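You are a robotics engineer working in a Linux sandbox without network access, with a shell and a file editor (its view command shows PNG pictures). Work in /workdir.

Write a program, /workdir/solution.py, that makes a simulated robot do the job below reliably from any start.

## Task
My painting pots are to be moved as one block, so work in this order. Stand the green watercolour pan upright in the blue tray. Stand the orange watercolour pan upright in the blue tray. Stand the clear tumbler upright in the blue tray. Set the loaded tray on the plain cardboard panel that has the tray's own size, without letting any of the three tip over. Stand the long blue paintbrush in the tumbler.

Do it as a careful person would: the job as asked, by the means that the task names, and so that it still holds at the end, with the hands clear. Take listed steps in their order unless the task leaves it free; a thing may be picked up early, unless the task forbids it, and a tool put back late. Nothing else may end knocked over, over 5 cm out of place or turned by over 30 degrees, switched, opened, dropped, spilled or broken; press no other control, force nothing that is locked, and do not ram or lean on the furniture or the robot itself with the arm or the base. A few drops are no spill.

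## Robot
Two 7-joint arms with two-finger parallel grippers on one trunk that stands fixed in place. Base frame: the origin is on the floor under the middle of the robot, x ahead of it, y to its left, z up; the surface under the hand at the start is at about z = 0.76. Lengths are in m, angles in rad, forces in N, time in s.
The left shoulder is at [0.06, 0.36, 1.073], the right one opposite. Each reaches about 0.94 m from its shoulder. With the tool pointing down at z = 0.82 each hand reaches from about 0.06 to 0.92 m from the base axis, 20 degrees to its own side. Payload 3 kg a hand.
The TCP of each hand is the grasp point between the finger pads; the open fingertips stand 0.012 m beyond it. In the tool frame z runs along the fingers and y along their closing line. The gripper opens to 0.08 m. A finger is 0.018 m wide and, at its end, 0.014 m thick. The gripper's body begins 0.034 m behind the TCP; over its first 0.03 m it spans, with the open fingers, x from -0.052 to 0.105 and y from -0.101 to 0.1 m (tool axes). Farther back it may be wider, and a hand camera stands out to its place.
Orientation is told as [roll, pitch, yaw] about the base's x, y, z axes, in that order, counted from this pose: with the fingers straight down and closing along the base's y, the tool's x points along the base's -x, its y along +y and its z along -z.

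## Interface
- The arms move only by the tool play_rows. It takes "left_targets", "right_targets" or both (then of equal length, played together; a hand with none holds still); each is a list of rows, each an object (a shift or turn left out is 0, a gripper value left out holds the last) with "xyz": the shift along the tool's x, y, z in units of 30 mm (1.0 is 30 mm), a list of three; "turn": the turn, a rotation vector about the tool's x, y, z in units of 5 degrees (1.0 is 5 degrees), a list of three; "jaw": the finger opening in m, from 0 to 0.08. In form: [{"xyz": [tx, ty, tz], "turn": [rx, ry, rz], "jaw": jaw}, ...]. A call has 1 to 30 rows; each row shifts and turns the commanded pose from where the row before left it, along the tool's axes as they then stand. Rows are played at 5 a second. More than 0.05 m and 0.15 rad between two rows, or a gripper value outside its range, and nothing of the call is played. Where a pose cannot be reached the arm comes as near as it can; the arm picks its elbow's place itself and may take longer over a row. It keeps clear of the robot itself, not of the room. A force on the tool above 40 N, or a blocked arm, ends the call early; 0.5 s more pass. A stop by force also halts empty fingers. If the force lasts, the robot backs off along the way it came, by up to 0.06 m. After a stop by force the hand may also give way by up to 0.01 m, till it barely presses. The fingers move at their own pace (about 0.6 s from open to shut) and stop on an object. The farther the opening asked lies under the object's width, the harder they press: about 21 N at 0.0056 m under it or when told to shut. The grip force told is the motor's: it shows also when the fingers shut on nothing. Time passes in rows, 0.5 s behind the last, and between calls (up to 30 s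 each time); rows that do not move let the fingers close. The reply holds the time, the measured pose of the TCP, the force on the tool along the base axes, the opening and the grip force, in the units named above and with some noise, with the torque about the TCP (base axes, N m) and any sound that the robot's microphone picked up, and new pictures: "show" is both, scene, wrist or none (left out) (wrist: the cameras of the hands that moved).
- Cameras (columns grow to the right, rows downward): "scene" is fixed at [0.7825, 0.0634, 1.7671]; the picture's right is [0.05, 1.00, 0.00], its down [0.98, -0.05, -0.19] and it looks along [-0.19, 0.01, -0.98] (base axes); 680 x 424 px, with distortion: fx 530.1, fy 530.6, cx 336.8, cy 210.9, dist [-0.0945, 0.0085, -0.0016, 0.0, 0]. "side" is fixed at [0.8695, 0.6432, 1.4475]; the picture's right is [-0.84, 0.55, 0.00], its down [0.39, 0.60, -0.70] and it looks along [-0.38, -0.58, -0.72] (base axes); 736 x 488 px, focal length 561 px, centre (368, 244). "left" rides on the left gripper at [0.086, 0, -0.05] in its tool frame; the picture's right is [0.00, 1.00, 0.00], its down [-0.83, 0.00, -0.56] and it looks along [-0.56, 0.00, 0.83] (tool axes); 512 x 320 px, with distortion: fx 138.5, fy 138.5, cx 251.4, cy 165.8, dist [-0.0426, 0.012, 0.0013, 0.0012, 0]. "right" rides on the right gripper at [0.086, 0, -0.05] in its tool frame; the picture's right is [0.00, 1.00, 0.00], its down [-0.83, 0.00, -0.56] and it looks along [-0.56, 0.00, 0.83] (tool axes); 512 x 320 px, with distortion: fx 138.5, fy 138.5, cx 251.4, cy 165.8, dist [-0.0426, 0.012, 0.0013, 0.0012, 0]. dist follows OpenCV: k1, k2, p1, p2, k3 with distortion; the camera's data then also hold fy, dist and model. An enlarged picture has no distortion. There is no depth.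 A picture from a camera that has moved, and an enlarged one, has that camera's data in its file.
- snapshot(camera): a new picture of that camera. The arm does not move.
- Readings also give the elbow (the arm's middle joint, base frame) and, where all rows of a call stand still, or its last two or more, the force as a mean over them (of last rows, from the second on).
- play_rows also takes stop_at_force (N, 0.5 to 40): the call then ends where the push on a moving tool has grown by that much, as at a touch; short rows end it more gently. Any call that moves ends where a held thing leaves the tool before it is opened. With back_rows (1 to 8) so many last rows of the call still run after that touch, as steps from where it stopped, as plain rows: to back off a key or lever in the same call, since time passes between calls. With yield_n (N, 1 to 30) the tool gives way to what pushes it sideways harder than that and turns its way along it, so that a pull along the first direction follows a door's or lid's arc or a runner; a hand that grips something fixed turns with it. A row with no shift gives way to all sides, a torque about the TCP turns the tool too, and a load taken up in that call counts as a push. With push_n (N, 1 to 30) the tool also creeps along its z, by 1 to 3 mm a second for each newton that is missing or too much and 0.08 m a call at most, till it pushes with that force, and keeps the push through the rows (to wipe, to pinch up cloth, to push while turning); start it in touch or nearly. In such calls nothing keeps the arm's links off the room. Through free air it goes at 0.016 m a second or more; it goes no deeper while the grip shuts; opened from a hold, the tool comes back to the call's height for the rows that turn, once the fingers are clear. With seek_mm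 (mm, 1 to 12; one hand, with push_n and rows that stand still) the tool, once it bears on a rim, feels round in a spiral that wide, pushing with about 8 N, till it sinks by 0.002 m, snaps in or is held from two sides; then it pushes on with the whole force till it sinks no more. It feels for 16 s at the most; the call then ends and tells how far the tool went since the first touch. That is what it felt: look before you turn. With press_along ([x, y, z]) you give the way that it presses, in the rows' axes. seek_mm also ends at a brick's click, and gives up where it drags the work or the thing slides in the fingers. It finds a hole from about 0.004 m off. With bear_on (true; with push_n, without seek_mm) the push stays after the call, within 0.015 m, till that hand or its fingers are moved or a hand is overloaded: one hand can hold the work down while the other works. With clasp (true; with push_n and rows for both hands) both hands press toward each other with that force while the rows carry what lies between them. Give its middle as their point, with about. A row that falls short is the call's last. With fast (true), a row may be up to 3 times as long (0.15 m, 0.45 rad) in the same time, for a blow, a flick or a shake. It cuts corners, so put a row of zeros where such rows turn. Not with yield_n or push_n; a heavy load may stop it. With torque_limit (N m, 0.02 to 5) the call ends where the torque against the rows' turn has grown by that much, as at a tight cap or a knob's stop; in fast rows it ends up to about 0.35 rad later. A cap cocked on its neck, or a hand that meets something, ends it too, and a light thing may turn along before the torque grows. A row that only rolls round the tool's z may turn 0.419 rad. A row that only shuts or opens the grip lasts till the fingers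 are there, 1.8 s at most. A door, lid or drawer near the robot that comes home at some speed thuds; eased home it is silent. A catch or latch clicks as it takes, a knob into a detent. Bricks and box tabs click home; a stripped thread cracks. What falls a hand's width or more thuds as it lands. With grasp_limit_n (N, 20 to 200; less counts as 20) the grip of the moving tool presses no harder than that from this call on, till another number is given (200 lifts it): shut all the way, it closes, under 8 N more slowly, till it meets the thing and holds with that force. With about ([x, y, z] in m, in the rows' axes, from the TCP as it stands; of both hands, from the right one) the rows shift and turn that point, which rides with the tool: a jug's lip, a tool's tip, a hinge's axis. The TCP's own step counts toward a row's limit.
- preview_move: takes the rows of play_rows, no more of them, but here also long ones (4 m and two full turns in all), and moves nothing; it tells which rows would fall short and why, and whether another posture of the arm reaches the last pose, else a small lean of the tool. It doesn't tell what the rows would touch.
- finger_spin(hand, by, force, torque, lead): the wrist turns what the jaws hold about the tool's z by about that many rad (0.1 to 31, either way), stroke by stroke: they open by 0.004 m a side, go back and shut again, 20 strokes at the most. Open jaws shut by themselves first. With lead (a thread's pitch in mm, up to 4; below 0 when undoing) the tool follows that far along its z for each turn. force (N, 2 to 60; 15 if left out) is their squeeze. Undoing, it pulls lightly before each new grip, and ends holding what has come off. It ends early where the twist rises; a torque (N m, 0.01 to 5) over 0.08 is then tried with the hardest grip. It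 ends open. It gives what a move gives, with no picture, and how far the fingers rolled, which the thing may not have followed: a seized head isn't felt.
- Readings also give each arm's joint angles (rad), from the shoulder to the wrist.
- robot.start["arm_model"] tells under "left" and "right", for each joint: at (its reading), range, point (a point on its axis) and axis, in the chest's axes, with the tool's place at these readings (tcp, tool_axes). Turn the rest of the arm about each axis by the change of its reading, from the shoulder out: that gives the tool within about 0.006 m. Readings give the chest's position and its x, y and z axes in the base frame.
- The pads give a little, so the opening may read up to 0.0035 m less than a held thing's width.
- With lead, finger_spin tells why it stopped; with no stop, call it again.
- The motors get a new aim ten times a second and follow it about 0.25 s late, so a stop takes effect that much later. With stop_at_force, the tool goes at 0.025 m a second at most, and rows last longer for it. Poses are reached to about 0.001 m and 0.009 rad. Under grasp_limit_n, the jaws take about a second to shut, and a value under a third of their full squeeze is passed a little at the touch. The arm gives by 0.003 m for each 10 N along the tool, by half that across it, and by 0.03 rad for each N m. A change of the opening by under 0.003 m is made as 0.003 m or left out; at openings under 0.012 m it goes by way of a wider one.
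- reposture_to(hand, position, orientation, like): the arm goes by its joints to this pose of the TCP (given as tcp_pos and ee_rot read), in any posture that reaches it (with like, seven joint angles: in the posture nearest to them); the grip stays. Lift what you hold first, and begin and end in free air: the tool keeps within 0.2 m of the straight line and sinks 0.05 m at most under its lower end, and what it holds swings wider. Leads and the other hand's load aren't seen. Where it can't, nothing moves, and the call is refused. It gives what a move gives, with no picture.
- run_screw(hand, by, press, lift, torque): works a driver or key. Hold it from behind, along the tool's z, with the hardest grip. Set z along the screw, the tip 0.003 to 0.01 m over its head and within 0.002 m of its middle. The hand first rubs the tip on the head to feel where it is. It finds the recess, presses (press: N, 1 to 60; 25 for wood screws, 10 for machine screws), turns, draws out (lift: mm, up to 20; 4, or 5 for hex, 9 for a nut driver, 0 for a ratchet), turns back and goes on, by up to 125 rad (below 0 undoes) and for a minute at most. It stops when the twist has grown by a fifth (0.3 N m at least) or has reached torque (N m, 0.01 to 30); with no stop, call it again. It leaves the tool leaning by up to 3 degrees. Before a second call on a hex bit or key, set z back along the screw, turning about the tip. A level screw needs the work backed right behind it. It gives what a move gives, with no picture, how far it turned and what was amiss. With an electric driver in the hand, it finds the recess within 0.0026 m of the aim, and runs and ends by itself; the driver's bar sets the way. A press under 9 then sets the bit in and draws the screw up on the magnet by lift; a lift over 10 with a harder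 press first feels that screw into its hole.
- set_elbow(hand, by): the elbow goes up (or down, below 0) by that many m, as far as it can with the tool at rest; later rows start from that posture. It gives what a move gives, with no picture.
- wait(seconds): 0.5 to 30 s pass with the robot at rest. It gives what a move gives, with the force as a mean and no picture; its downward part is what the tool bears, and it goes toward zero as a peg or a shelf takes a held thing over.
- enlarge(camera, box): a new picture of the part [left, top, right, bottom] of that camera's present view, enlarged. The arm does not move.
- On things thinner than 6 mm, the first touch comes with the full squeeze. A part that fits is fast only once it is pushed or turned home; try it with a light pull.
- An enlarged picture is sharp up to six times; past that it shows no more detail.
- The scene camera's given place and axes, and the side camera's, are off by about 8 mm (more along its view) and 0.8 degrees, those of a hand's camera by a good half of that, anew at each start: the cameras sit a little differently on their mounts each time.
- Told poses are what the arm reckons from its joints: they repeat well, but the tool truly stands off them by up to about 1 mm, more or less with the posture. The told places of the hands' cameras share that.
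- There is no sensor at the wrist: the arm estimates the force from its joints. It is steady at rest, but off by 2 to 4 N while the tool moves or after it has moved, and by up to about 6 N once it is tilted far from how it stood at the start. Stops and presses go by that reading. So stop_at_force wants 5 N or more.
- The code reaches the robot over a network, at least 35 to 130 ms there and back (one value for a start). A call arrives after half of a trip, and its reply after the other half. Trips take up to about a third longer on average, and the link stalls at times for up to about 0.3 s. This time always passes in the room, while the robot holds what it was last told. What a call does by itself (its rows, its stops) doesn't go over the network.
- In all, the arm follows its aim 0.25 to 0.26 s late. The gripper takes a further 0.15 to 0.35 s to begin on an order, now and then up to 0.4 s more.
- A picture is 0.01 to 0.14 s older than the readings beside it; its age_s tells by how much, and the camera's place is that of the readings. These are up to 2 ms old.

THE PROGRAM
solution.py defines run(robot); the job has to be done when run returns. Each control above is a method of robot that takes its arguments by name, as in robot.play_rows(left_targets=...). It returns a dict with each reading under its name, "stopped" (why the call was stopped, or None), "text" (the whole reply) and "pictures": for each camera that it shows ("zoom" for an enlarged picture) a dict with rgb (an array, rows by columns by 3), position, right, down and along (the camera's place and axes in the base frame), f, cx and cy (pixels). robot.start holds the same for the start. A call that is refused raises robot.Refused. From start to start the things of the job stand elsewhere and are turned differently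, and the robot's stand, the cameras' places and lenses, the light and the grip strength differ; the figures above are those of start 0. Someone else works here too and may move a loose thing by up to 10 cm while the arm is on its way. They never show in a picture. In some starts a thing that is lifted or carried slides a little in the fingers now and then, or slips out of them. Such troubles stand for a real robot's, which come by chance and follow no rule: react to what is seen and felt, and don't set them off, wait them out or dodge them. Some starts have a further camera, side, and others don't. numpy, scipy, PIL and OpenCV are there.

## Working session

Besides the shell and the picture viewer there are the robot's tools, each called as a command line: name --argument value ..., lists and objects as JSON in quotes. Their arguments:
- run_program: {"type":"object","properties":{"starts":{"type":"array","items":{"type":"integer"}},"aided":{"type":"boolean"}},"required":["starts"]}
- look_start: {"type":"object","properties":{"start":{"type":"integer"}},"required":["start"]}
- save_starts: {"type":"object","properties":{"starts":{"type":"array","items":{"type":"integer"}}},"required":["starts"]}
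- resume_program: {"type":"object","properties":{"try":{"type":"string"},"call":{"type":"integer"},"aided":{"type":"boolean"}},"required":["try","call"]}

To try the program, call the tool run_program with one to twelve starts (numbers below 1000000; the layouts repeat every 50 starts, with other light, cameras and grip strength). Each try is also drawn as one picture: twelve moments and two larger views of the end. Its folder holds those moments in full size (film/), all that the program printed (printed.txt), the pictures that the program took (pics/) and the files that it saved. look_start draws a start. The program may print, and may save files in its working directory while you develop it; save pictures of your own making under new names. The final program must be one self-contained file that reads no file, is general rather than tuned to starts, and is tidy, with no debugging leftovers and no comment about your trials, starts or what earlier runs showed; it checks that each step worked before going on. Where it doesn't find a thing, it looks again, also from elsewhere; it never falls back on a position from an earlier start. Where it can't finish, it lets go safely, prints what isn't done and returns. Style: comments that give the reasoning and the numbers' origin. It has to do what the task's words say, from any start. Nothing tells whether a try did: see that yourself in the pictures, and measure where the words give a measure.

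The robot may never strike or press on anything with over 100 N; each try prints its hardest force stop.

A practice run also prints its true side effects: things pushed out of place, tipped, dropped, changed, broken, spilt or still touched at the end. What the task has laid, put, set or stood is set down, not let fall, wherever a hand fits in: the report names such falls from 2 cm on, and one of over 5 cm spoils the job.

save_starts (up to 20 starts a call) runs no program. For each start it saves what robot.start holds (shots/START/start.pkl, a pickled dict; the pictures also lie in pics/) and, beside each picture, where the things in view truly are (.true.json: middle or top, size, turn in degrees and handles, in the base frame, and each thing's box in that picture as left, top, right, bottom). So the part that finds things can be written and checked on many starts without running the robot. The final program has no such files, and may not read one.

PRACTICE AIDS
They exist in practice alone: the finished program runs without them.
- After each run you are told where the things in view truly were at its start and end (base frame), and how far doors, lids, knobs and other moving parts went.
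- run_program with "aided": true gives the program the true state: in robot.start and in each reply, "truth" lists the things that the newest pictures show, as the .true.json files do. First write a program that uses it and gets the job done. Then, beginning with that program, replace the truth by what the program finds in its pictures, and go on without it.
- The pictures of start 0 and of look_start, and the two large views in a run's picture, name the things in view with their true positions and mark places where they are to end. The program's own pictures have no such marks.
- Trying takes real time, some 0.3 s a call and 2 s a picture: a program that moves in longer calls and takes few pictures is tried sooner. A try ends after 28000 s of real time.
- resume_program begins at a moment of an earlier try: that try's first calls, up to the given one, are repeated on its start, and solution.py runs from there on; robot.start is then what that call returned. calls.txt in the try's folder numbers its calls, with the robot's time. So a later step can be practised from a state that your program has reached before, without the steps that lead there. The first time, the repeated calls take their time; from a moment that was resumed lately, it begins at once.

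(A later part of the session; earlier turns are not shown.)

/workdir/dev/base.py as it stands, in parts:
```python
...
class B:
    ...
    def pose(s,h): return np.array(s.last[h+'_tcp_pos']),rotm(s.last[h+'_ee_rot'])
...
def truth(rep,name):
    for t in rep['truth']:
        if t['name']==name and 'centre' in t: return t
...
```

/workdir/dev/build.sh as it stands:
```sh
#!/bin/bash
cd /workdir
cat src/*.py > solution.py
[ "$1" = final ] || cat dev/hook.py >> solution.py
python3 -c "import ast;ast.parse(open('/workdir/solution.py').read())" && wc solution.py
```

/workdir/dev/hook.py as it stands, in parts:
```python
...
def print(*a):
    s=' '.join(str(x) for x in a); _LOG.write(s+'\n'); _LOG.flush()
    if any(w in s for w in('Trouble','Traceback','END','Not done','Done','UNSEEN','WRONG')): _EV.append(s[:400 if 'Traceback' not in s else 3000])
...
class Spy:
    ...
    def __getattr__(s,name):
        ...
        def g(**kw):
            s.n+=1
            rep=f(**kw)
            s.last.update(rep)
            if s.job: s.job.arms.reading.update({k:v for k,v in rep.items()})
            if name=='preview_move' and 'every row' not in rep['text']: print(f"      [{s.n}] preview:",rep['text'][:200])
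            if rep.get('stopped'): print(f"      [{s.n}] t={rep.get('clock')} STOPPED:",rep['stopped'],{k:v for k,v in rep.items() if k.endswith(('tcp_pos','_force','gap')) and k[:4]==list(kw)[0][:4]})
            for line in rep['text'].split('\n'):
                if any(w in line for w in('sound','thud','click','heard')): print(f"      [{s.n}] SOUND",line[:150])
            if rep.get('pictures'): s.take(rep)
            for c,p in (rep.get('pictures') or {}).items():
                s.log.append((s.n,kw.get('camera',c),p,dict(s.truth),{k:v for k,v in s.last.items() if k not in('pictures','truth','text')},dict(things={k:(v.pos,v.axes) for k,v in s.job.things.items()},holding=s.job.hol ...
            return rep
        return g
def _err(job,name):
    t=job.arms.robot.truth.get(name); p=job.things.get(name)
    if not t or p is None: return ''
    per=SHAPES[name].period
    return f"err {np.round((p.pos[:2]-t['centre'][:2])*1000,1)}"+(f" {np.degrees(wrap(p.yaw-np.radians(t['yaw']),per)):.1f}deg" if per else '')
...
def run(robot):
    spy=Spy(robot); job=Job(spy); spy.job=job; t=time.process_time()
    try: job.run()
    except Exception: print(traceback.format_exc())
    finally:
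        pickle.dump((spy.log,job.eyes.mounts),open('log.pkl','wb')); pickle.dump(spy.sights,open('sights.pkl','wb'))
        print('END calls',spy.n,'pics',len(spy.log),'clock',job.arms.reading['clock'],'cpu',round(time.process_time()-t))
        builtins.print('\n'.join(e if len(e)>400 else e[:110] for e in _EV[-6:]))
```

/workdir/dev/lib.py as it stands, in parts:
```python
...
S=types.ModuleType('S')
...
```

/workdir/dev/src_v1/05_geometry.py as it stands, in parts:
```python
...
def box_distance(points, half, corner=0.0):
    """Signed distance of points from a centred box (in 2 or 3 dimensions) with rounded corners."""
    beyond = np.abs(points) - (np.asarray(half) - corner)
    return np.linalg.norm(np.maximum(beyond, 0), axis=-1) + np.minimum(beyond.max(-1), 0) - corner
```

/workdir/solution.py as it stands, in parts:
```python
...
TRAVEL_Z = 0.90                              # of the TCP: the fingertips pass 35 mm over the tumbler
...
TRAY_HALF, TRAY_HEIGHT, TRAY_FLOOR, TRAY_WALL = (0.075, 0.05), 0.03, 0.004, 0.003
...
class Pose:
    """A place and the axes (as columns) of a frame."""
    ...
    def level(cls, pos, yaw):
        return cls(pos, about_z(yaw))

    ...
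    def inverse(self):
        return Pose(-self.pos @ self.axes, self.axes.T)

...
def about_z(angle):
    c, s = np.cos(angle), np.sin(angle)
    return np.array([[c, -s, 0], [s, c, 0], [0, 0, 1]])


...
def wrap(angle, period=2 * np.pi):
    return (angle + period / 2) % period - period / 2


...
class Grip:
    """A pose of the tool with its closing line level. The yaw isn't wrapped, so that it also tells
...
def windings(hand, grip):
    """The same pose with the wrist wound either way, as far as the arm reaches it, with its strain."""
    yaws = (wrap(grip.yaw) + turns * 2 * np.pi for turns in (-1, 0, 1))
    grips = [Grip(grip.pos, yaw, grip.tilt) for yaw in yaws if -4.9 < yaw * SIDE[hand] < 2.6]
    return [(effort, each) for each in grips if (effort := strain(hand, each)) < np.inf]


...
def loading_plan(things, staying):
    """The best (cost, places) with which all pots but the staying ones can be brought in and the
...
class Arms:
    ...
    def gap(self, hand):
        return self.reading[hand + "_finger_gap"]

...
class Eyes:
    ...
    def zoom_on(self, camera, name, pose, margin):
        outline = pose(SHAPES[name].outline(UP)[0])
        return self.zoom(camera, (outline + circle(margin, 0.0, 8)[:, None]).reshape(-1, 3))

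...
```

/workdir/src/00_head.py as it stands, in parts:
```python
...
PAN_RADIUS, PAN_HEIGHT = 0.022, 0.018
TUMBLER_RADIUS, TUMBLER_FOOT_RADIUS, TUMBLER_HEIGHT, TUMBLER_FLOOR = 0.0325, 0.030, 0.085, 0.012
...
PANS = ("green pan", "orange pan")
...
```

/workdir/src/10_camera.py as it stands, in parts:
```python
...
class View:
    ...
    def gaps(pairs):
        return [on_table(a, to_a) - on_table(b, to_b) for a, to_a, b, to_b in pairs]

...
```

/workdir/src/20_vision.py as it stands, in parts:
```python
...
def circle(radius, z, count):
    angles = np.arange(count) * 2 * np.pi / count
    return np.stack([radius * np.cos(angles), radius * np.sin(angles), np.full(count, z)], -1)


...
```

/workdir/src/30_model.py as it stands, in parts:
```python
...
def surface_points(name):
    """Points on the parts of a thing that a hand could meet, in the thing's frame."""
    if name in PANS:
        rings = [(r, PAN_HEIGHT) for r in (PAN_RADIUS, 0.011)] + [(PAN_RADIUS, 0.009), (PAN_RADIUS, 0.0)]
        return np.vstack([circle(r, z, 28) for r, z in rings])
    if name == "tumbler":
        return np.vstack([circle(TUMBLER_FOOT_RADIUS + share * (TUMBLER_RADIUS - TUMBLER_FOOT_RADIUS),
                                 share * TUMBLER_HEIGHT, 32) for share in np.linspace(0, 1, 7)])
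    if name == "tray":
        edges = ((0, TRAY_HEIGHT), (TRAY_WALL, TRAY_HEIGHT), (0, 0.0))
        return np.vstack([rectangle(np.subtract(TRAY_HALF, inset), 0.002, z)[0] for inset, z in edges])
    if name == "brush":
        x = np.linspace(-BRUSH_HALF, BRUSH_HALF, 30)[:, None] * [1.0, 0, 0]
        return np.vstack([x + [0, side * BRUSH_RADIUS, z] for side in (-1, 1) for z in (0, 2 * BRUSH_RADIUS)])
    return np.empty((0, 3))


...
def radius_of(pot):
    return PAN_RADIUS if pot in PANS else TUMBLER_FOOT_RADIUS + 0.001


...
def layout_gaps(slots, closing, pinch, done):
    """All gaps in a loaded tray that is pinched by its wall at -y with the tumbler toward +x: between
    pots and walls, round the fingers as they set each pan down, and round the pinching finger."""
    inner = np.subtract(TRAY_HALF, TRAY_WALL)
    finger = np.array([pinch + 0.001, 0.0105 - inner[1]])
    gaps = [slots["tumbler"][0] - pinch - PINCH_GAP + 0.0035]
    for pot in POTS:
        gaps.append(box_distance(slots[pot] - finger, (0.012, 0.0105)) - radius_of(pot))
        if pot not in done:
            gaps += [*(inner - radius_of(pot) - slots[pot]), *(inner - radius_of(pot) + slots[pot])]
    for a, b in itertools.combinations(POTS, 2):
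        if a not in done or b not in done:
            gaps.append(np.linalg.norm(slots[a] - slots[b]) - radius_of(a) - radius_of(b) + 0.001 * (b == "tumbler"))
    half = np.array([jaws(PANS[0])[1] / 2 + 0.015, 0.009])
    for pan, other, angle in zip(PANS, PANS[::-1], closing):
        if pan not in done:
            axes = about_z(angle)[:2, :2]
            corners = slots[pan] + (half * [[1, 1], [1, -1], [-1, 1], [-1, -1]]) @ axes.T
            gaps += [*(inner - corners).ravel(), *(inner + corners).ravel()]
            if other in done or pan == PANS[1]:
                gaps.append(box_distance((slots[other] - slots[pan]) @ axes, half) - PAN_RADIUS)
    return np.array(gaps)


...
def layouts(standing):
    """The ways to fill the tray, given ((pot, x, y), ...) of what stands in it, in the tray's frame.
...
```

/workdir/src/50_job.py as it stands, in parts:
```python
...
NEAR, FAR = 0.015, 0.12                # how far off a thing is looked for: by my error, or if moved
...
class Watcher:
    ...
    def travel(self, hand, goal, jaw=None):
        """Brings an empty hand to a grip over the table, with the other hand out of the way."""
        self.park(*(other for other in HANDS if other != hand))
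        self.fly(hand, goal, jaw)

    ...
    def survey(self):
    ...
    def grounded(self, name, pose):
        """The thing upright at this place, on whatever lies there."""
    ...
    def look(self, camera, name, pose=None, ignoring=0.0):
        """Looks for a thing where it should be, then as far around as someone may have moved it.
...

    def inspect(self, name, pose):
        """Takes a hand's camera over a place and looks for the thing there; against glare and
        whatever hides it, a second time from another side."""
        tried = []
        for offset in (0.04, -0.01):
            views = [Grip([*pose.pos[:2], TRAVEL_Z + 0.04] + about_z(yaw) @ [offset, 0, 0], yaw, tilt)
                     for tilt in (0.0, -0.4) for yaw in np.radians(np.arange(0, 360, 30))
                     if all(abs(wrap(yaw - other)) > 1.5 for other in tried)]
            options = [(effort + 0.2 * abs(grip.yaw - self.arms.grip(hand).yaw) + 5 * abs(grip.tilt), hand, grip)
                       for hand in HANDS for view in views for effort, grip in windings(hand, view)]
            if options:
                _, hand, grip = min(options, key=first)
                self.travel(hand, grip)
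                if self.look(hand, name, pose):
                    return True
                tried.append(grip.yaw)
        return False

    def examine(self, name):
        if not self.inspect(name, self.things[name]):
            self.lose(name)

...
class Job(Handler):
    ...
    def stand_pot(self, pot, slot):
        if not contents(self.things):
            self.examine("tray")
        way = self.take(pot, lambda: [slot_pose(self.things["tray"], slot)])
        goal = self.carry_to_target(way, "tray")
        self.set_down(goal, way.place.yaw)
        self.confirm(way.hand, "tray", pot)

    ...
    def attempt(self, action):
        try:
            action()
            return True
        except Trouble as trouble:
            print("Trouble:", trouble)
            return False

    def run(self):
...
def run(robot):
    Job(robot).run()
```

```bash
cd /workdir; python3 - <<'E'
import re
p='src/30_model.py'; s=open(p).read()
s=s.replace('''        return np.vstack([circle(TUMBLER_FOOT_RADIUS + share * (TUMBLER_RADIUS - TUMBLER_FOOT_RADIUS),
                                 share * TUMBLER_HEIGHT, 32) for share in np.linspace(0, 1, 7)])''','''        # It counts as wide as its rim all the way down, since the fingers have to get past that.
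        return np.vstack([circle(TUMBLER_RADIUS, z, 40) for z in np.linspace(0, TUMBLER_HEIGHT, 7)])''')
s=s.replace('''        gaps.append(box_distance(slots[pot] - finger, (0.012, 0.0105)) - radius_of(pot))
''','''        gaps.append(box_distance(slots[pot] - finger, (0.012, 0.0105))
                    - (PAN_RADIUS if pot in PANS else TUMBLER_RADIUS))
''')
open(p,'w').write(s)
E
dev/build.sh dev; cat dev/t7.py; cat dev/lib.py; python3 - <<'E'
import sys; sys.path.insert(0,'/workdir/dev')
from lib import S; import numpy as np
np.set_printoptions(precision=1,suppress=True)
for c,sl,p in S.layouts(())[::4]: print(round(c,2),{k:v*1000 for k,v in sl.items()},p)
E
grep -H -E "Trouble" runs/01[0-4]*/dev.txt | sed -e 's/runs.//' -e 's/.dev.txt:Trouble//' | cut -c1-80
```

```text
 1849 11270 93429 solution.py
import sys; sys.path.insert(0,'dev')
from lib import S; from data import *; import time
K={'green':'green pan','orange':'orange pan'}
def things_of(T):
    return {K.get(n,n):S.Pose.level([t['centre'][0],t['centre'][1],0.76],np.radians(t['yaw'])) for n,t in T.items()}
PAN={9:(0.688,-0.287,96),12:(0.708,-0.469,-136),26:(0.619,-0.43,-66),11:(0.58,-0.35,30)}
def start_things(i):
    _,T=start_pics(i); th=things_of(T)
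    if 'panel' not in th: x,y,a=PAN[i]; th['panel']=S.Pose.level([x,y,0.76],np.radians(a))
    return th
if __name__=='__main__':
    t=time.time()
    for g,s,p in S.layouts(())[::4]: print(round(g,1),{k:np.round(v*1000,1).tolist() for k,v in s.items()},np.round(p,4))
    print(time.time()-t)
    for i in range(30):
        th=start_things(i); t=time.time(); c,b=S.loading_plan(th,[]); t1=time.time()-t
        msg=''
        if b:
            st=dict(th,**{p:S.slot_pose(th['tray'],b[p]) for p in S.POTS})
            w=S.transfers('tray',st,S.panel_goals(th['panel']))[0]
            st=S.after_move(st,'tray',w.goal)
            B=S.transfers('brush',st,S.brush_goals(st['tumbler']))
            msg=f'tray {w.hand} {w.cost:.1f} yaw {w.pick.yaw:.1f}->{w.place.yaw:.1f} | brush '+(f'{B[0].hand} {B[0].cost:.1f} {B[0].pick.yaw:.1f},{B[0].pick.tilt:.1f}->{B[0].place.yaw:.1f},{B[0].place.tilt:.2f}' if B else 'NONE')
        print(i,round(c,1),b and [np.round(v*1000).astype(int).tolist() for v in b.values()],round(t1,1),msg,round(time.time()-t-t1,1))
import glob,types,sys
S=types.ModuleType('S')
for f in sorted(glob.glob('/workdir/src/*.py')): exec(compile(open(f).read(),f,'exec'),S.__dict__)
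0.14 {'green pan': array([-6.4, 21.5]), 'orange pan': array([-46.5,  -4. ]), 'tumbler': array([ 37.5, -12.5])} (np.float64(-0.008887799196495494), 1, -1)
0.14 {'green pan': array([-46.5,  -4. ]), 'orange pan': array([-6.4, 21.5]), 'tumbler': array([ 37.5, -12.5])} (np.float64(-0.008887799274313919), 1, -1)
3.78 {'green pan': array([ -7.2, -21.3]), 'orange pan': array([-28.7,  21.3]), 'tumbler': array([37.3, 12.3])} (np.float64(-0.04546706592655779), 1, -1)
3.78 {'green pan': array([-28.7,  21.3]), 'orange pan': array([ -7.2, -21.3]), 'tumbler': array([37.3, 12.3])} (np.float64(-0.04546706596058162), 1, -1)
010_start11: slid (truth)
010_start11: the right hand didn't get where it was sent (stopped in row 8 (righ
010_start12: the right hand didn't get where it was sent (stopped in row 12 (rig
010_start7: slid (truth)
010_start9: the brush doesn't stay in one place
010_start9: the brush doesn't stay in one place
010_start9: the brush doesn't stay in one place
011_start2: the brush has slid
011_start2: the tumbler isn't where it should be
011_start2: the tumbler isn't where it should be
011_start2: the brush has slid
011_start2: the tumbler isn't where it should be
011_start2: the tumbler isn't where it should be
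011_start2: the tumbler isn't where it should be
011_start2: the tumbler isn't where it should be
011_start3: the tumbler isn't where it should be
011_start3: the tumbler isn't where it should be
011_start3: the tumbler isn't where it should be
011_start3: the tumbler isn't where it should be
011_start3: the tumbler isn't where it should be
011_start3: the tumbler isn't where it should be
011_start3: the tumbler isn't where it should be
011_start3: the tumbler isn't where it should be
011_start4: the tumbler isn't where it should be
011_start4: the tumbler isn't where it should be
011_start4: the tumbler isn't where it should be
011_start4: the tumbler isn't where it should be
011_start4: the tumbler isn't where it should be
011_start4: the tumbler isn't where it should be
011_start4: the tumbler isn't where it should be
011_start4: the tumbler isn't where it should be
011_start5: the tumbler isn't where it should be
011_start5: the tumbler isn't where it should be
011_start5: the tumbler isn't where it should be
011_start5: the tumbler isn't where it should be
011_start5: the tumbler isn't where it should be
011_start5: the tumbler isn't where it should be
011_start5: the tumbler isn't where it should be
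011_start5: the tumbler isn't where it should be
012_start12: the tumbler has left the fingers
012_start13: the tumbler has slid far
012_start13 (small slide noted) tray
012_start27: there's no spot for the tray from which the job can go on
012_start27: there's no spot for the tray from which the job can go on
012_start27: there's no spot for the tray from which the job can go on
012_start27: there's no spot for the tray from which the job can go on
012_start27: there's no spot for the tray from which the job can go on
012_start27: there's no spot for the tray from which the job can go on
012_start27: there's no spot for the tray from which the job can go on
012_start27: there's no spot for the tray from which the job can go on
012_start28: the tray doesn't stay in one place
012_start28: the tray doesn't stay in one place
012_start28: the tray doesn't stay in one place
012_start28: the tray doesn't stay in one place
012_start28: the tray doesn't stay in one place
012_start28: the tray doesn't stay in one place
012_start28: the tray doesn't stay in one place
012_start28: the tray doesn't stay in one place
012_start9: the orange pan isn't where it should be
013_start1: the tray isn't where it should be
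013_start16: the brush has slid
013_start16: the brush has slid
013_start16: the brush has slid
013_start16: the brush has slid
013_start16: the brush has slid
013_start16: the brush has slid
013_start16: the brush has slid
013_start18: the brush has slid
013_start18: the brush has slid
013_start18: the brush has slid
013_start18: the brush has slid
013_start18: the brush has slid
013_start18: the brush keeps moving or can't be reached
013_start19: the orange pan has slid far
013_start20: the left hand didn't get where it was sent (stopped in row 4 (left 
013_start20: the tumbler isn't where it should be
013_start21: the tray isn't where it should be
013_start21 (small slide noted) tumbler
013_start21 (small slide noted) tumbler
013_start24: the green pan has left the fingers
013_start24: the tray has slid far
014_start12: the tray has slid far
014_start12: the brush has slid
014_start12: the brush has left the fingers
014_start17: the tumbler has left the fingers
014_start23: the green pan has left the fingers
014_start25: the brush has slid
014_start25: the brush has slid
014_start70: the left hand didn't get where it was sent (stopped in row 2 (left 
```

```bash
cd /workdir; python3 - <<'E'
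p='src/50_job.py'; s=open(p).read()
old=s[s.index('    def inspect(self, name, pose):'):s.index('    def examine(self, name):')]
new='''    def vantages(self, pose, offsets):
        """Takes a hand's camera over a place, each time from another side, with the TCP that far
        beyond the place. Yields the hand."""
        tried = []
        for offset in offsets:
            views = [Grip([*pose.pos[:2], TRAVEL_Z + 0.04] + about_z(yaw) @ [offset, 0, 0], yaw, tilt)
                     for tilt in (0.0, -0.4) for yaw in np.radians(np.arange(0, 360, 30))
                     if all(abs(wrap(yaw - other)) > 1.5 for other in tried)]
            options = [(effort + 0.2 * abs(grip.yaw - self.arms.grip(hand).yaw) + 5 * abs(grip.tilt), hand, grip)
                       for hand in HANDS for view in views for effort, grip in windings(hand, view)]
            if options:
                _, hand, grip = min(options, key=first)
                self.travel(hand, grip)
                tried.append(grip.yaw)
                yield hand

    def inspect(self, name, pose):
        """Looks for a thing from above that place; against glare and whatever hides it, from two sides."""
        return any(self.look(hand, name, pose) for hand in self.vantages(pose, (0.04, -0.01)))

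'''
s=s.replace(old,new); open(p,'w').write(s)

p='dev/hook.py'; s=open(p).read()
s=s.replace("            rep=f(**kw)\n","            inj=name=='play_rows' and inject(s,kw)\n            rep=f(**kw)\n            if inj: rep['stopped']='injected'\n")
s=s.replace("def _err(job,name):",'''import random
DROPS={}
def inject(spy,kw):
    job=spy.job; h=job and job.holding
    if not h or h.name not in DROPS or 'stop_at_force' in kw or 'tray' not in job.things: return False
    rows=kw.get(h.hand+'_targets')
    if not rows or len(rows)<5: return False
    tool=job.arms.tool(h.hand); start=tool.pos.copy()
    for k,r in enumerate(rows):
        tool=tool@Pose(np.array(r['xyz'])*0.03,Rotation.from_rotvec(np.radians(5)*np.array(r['turn'])).as_matrix())
        d=box_distance(job.things['panel' if h.name=='tray' else 'tray'].inverse()(tool.pos)[:2],TRAY_HALF)
        if d<DROPS[h.name] and np.linalg.norm(tool.pos[:2]-start[:2])>0.01:
            k=max(k-2,0); rows[k]['jaw']=min(job.arms.gap(h.hand)+0.007,0.08); del rows[k+5:]
            while len(rows)<k+5: rows.append({})
            rows[k+4]={'jaw':0.0}
            print(f'Trouble INJECT {h.name} at {DROPS.pop(h.name):.3f}'); return True
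    return False
def _err(job,name):''')
s=s.replace("    try: job.run()\n","    try: EXPERIMENT(job) if 'EXPERIMENT' in globals() else job.run()\n")
open(p,'w').write(s)
open('dev/build.sh','w').write('''#!/bin/bash
cd /workdir
cat src/*.py > solution.py
[ "$1" = final ] || cat dev/hook.py >> solution.py
[ -n "$2" ] && cat dev/$2.py >> solution.py
python3 -c "import ast;ast.parse(open('/workdir/solution.py').read())" && wc solution.py
''')
open('dev/x_drop.py','w').write('''
def shoot(job,name):
    spy=job.arms.robot; pose=job.last_seen.pop(name); ns=[]
    for hand in job.vantages(pose,(-0.02,)*3):
        job.eyes.zoom_on(hand,name,pose,FAR); ns.append(spy.n)
    t=spy.truth[name]; tray=job.things['tray']
    print(f"END {name} tilt {t['tilt']} z {t['foot_top_z']} in tray {np.round(tray.inverse()(np.array(t['centre']))[:2]*1000)} moved {np.linalg.norm(pose.pos[:2]-t['centre'][:2]):.3f}")
    SHOTS.append((name,ns,pose.pos,t))
    job.things[name]=job.grounded(name,Pose.level(t['centre'],0))
SHOTS=[]
def EXPERIMENT(job):
    random.seed(float(job.arms.reading['left_tcp_pos'][0])+time.time())
    job.survey(); slots=loading_plan(job.things,())[1]
    job.attempt(lambda:job.stand_pot('green pan',slots['green pan']))
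    for pot,r in(('orange pan',0.017),('tumbler',0.028)):
        DROPS[pot]=random.uniform(-r,r)
        if not job.attempt(lambda:job.stand_pot(pot,slots[pot])):
            job.attempt(job.recover)
            if pot in job.last_seen: shoot(job,pot)
    pickle.dump(SHOTS,open('shots.pkl','wb'))
    _EV[:]=[e for e in _EV if e.startswith('END')]
''')
E
dev/build.sh dev x_drop
```

```text
 1891 11430 95763 solution.py
```

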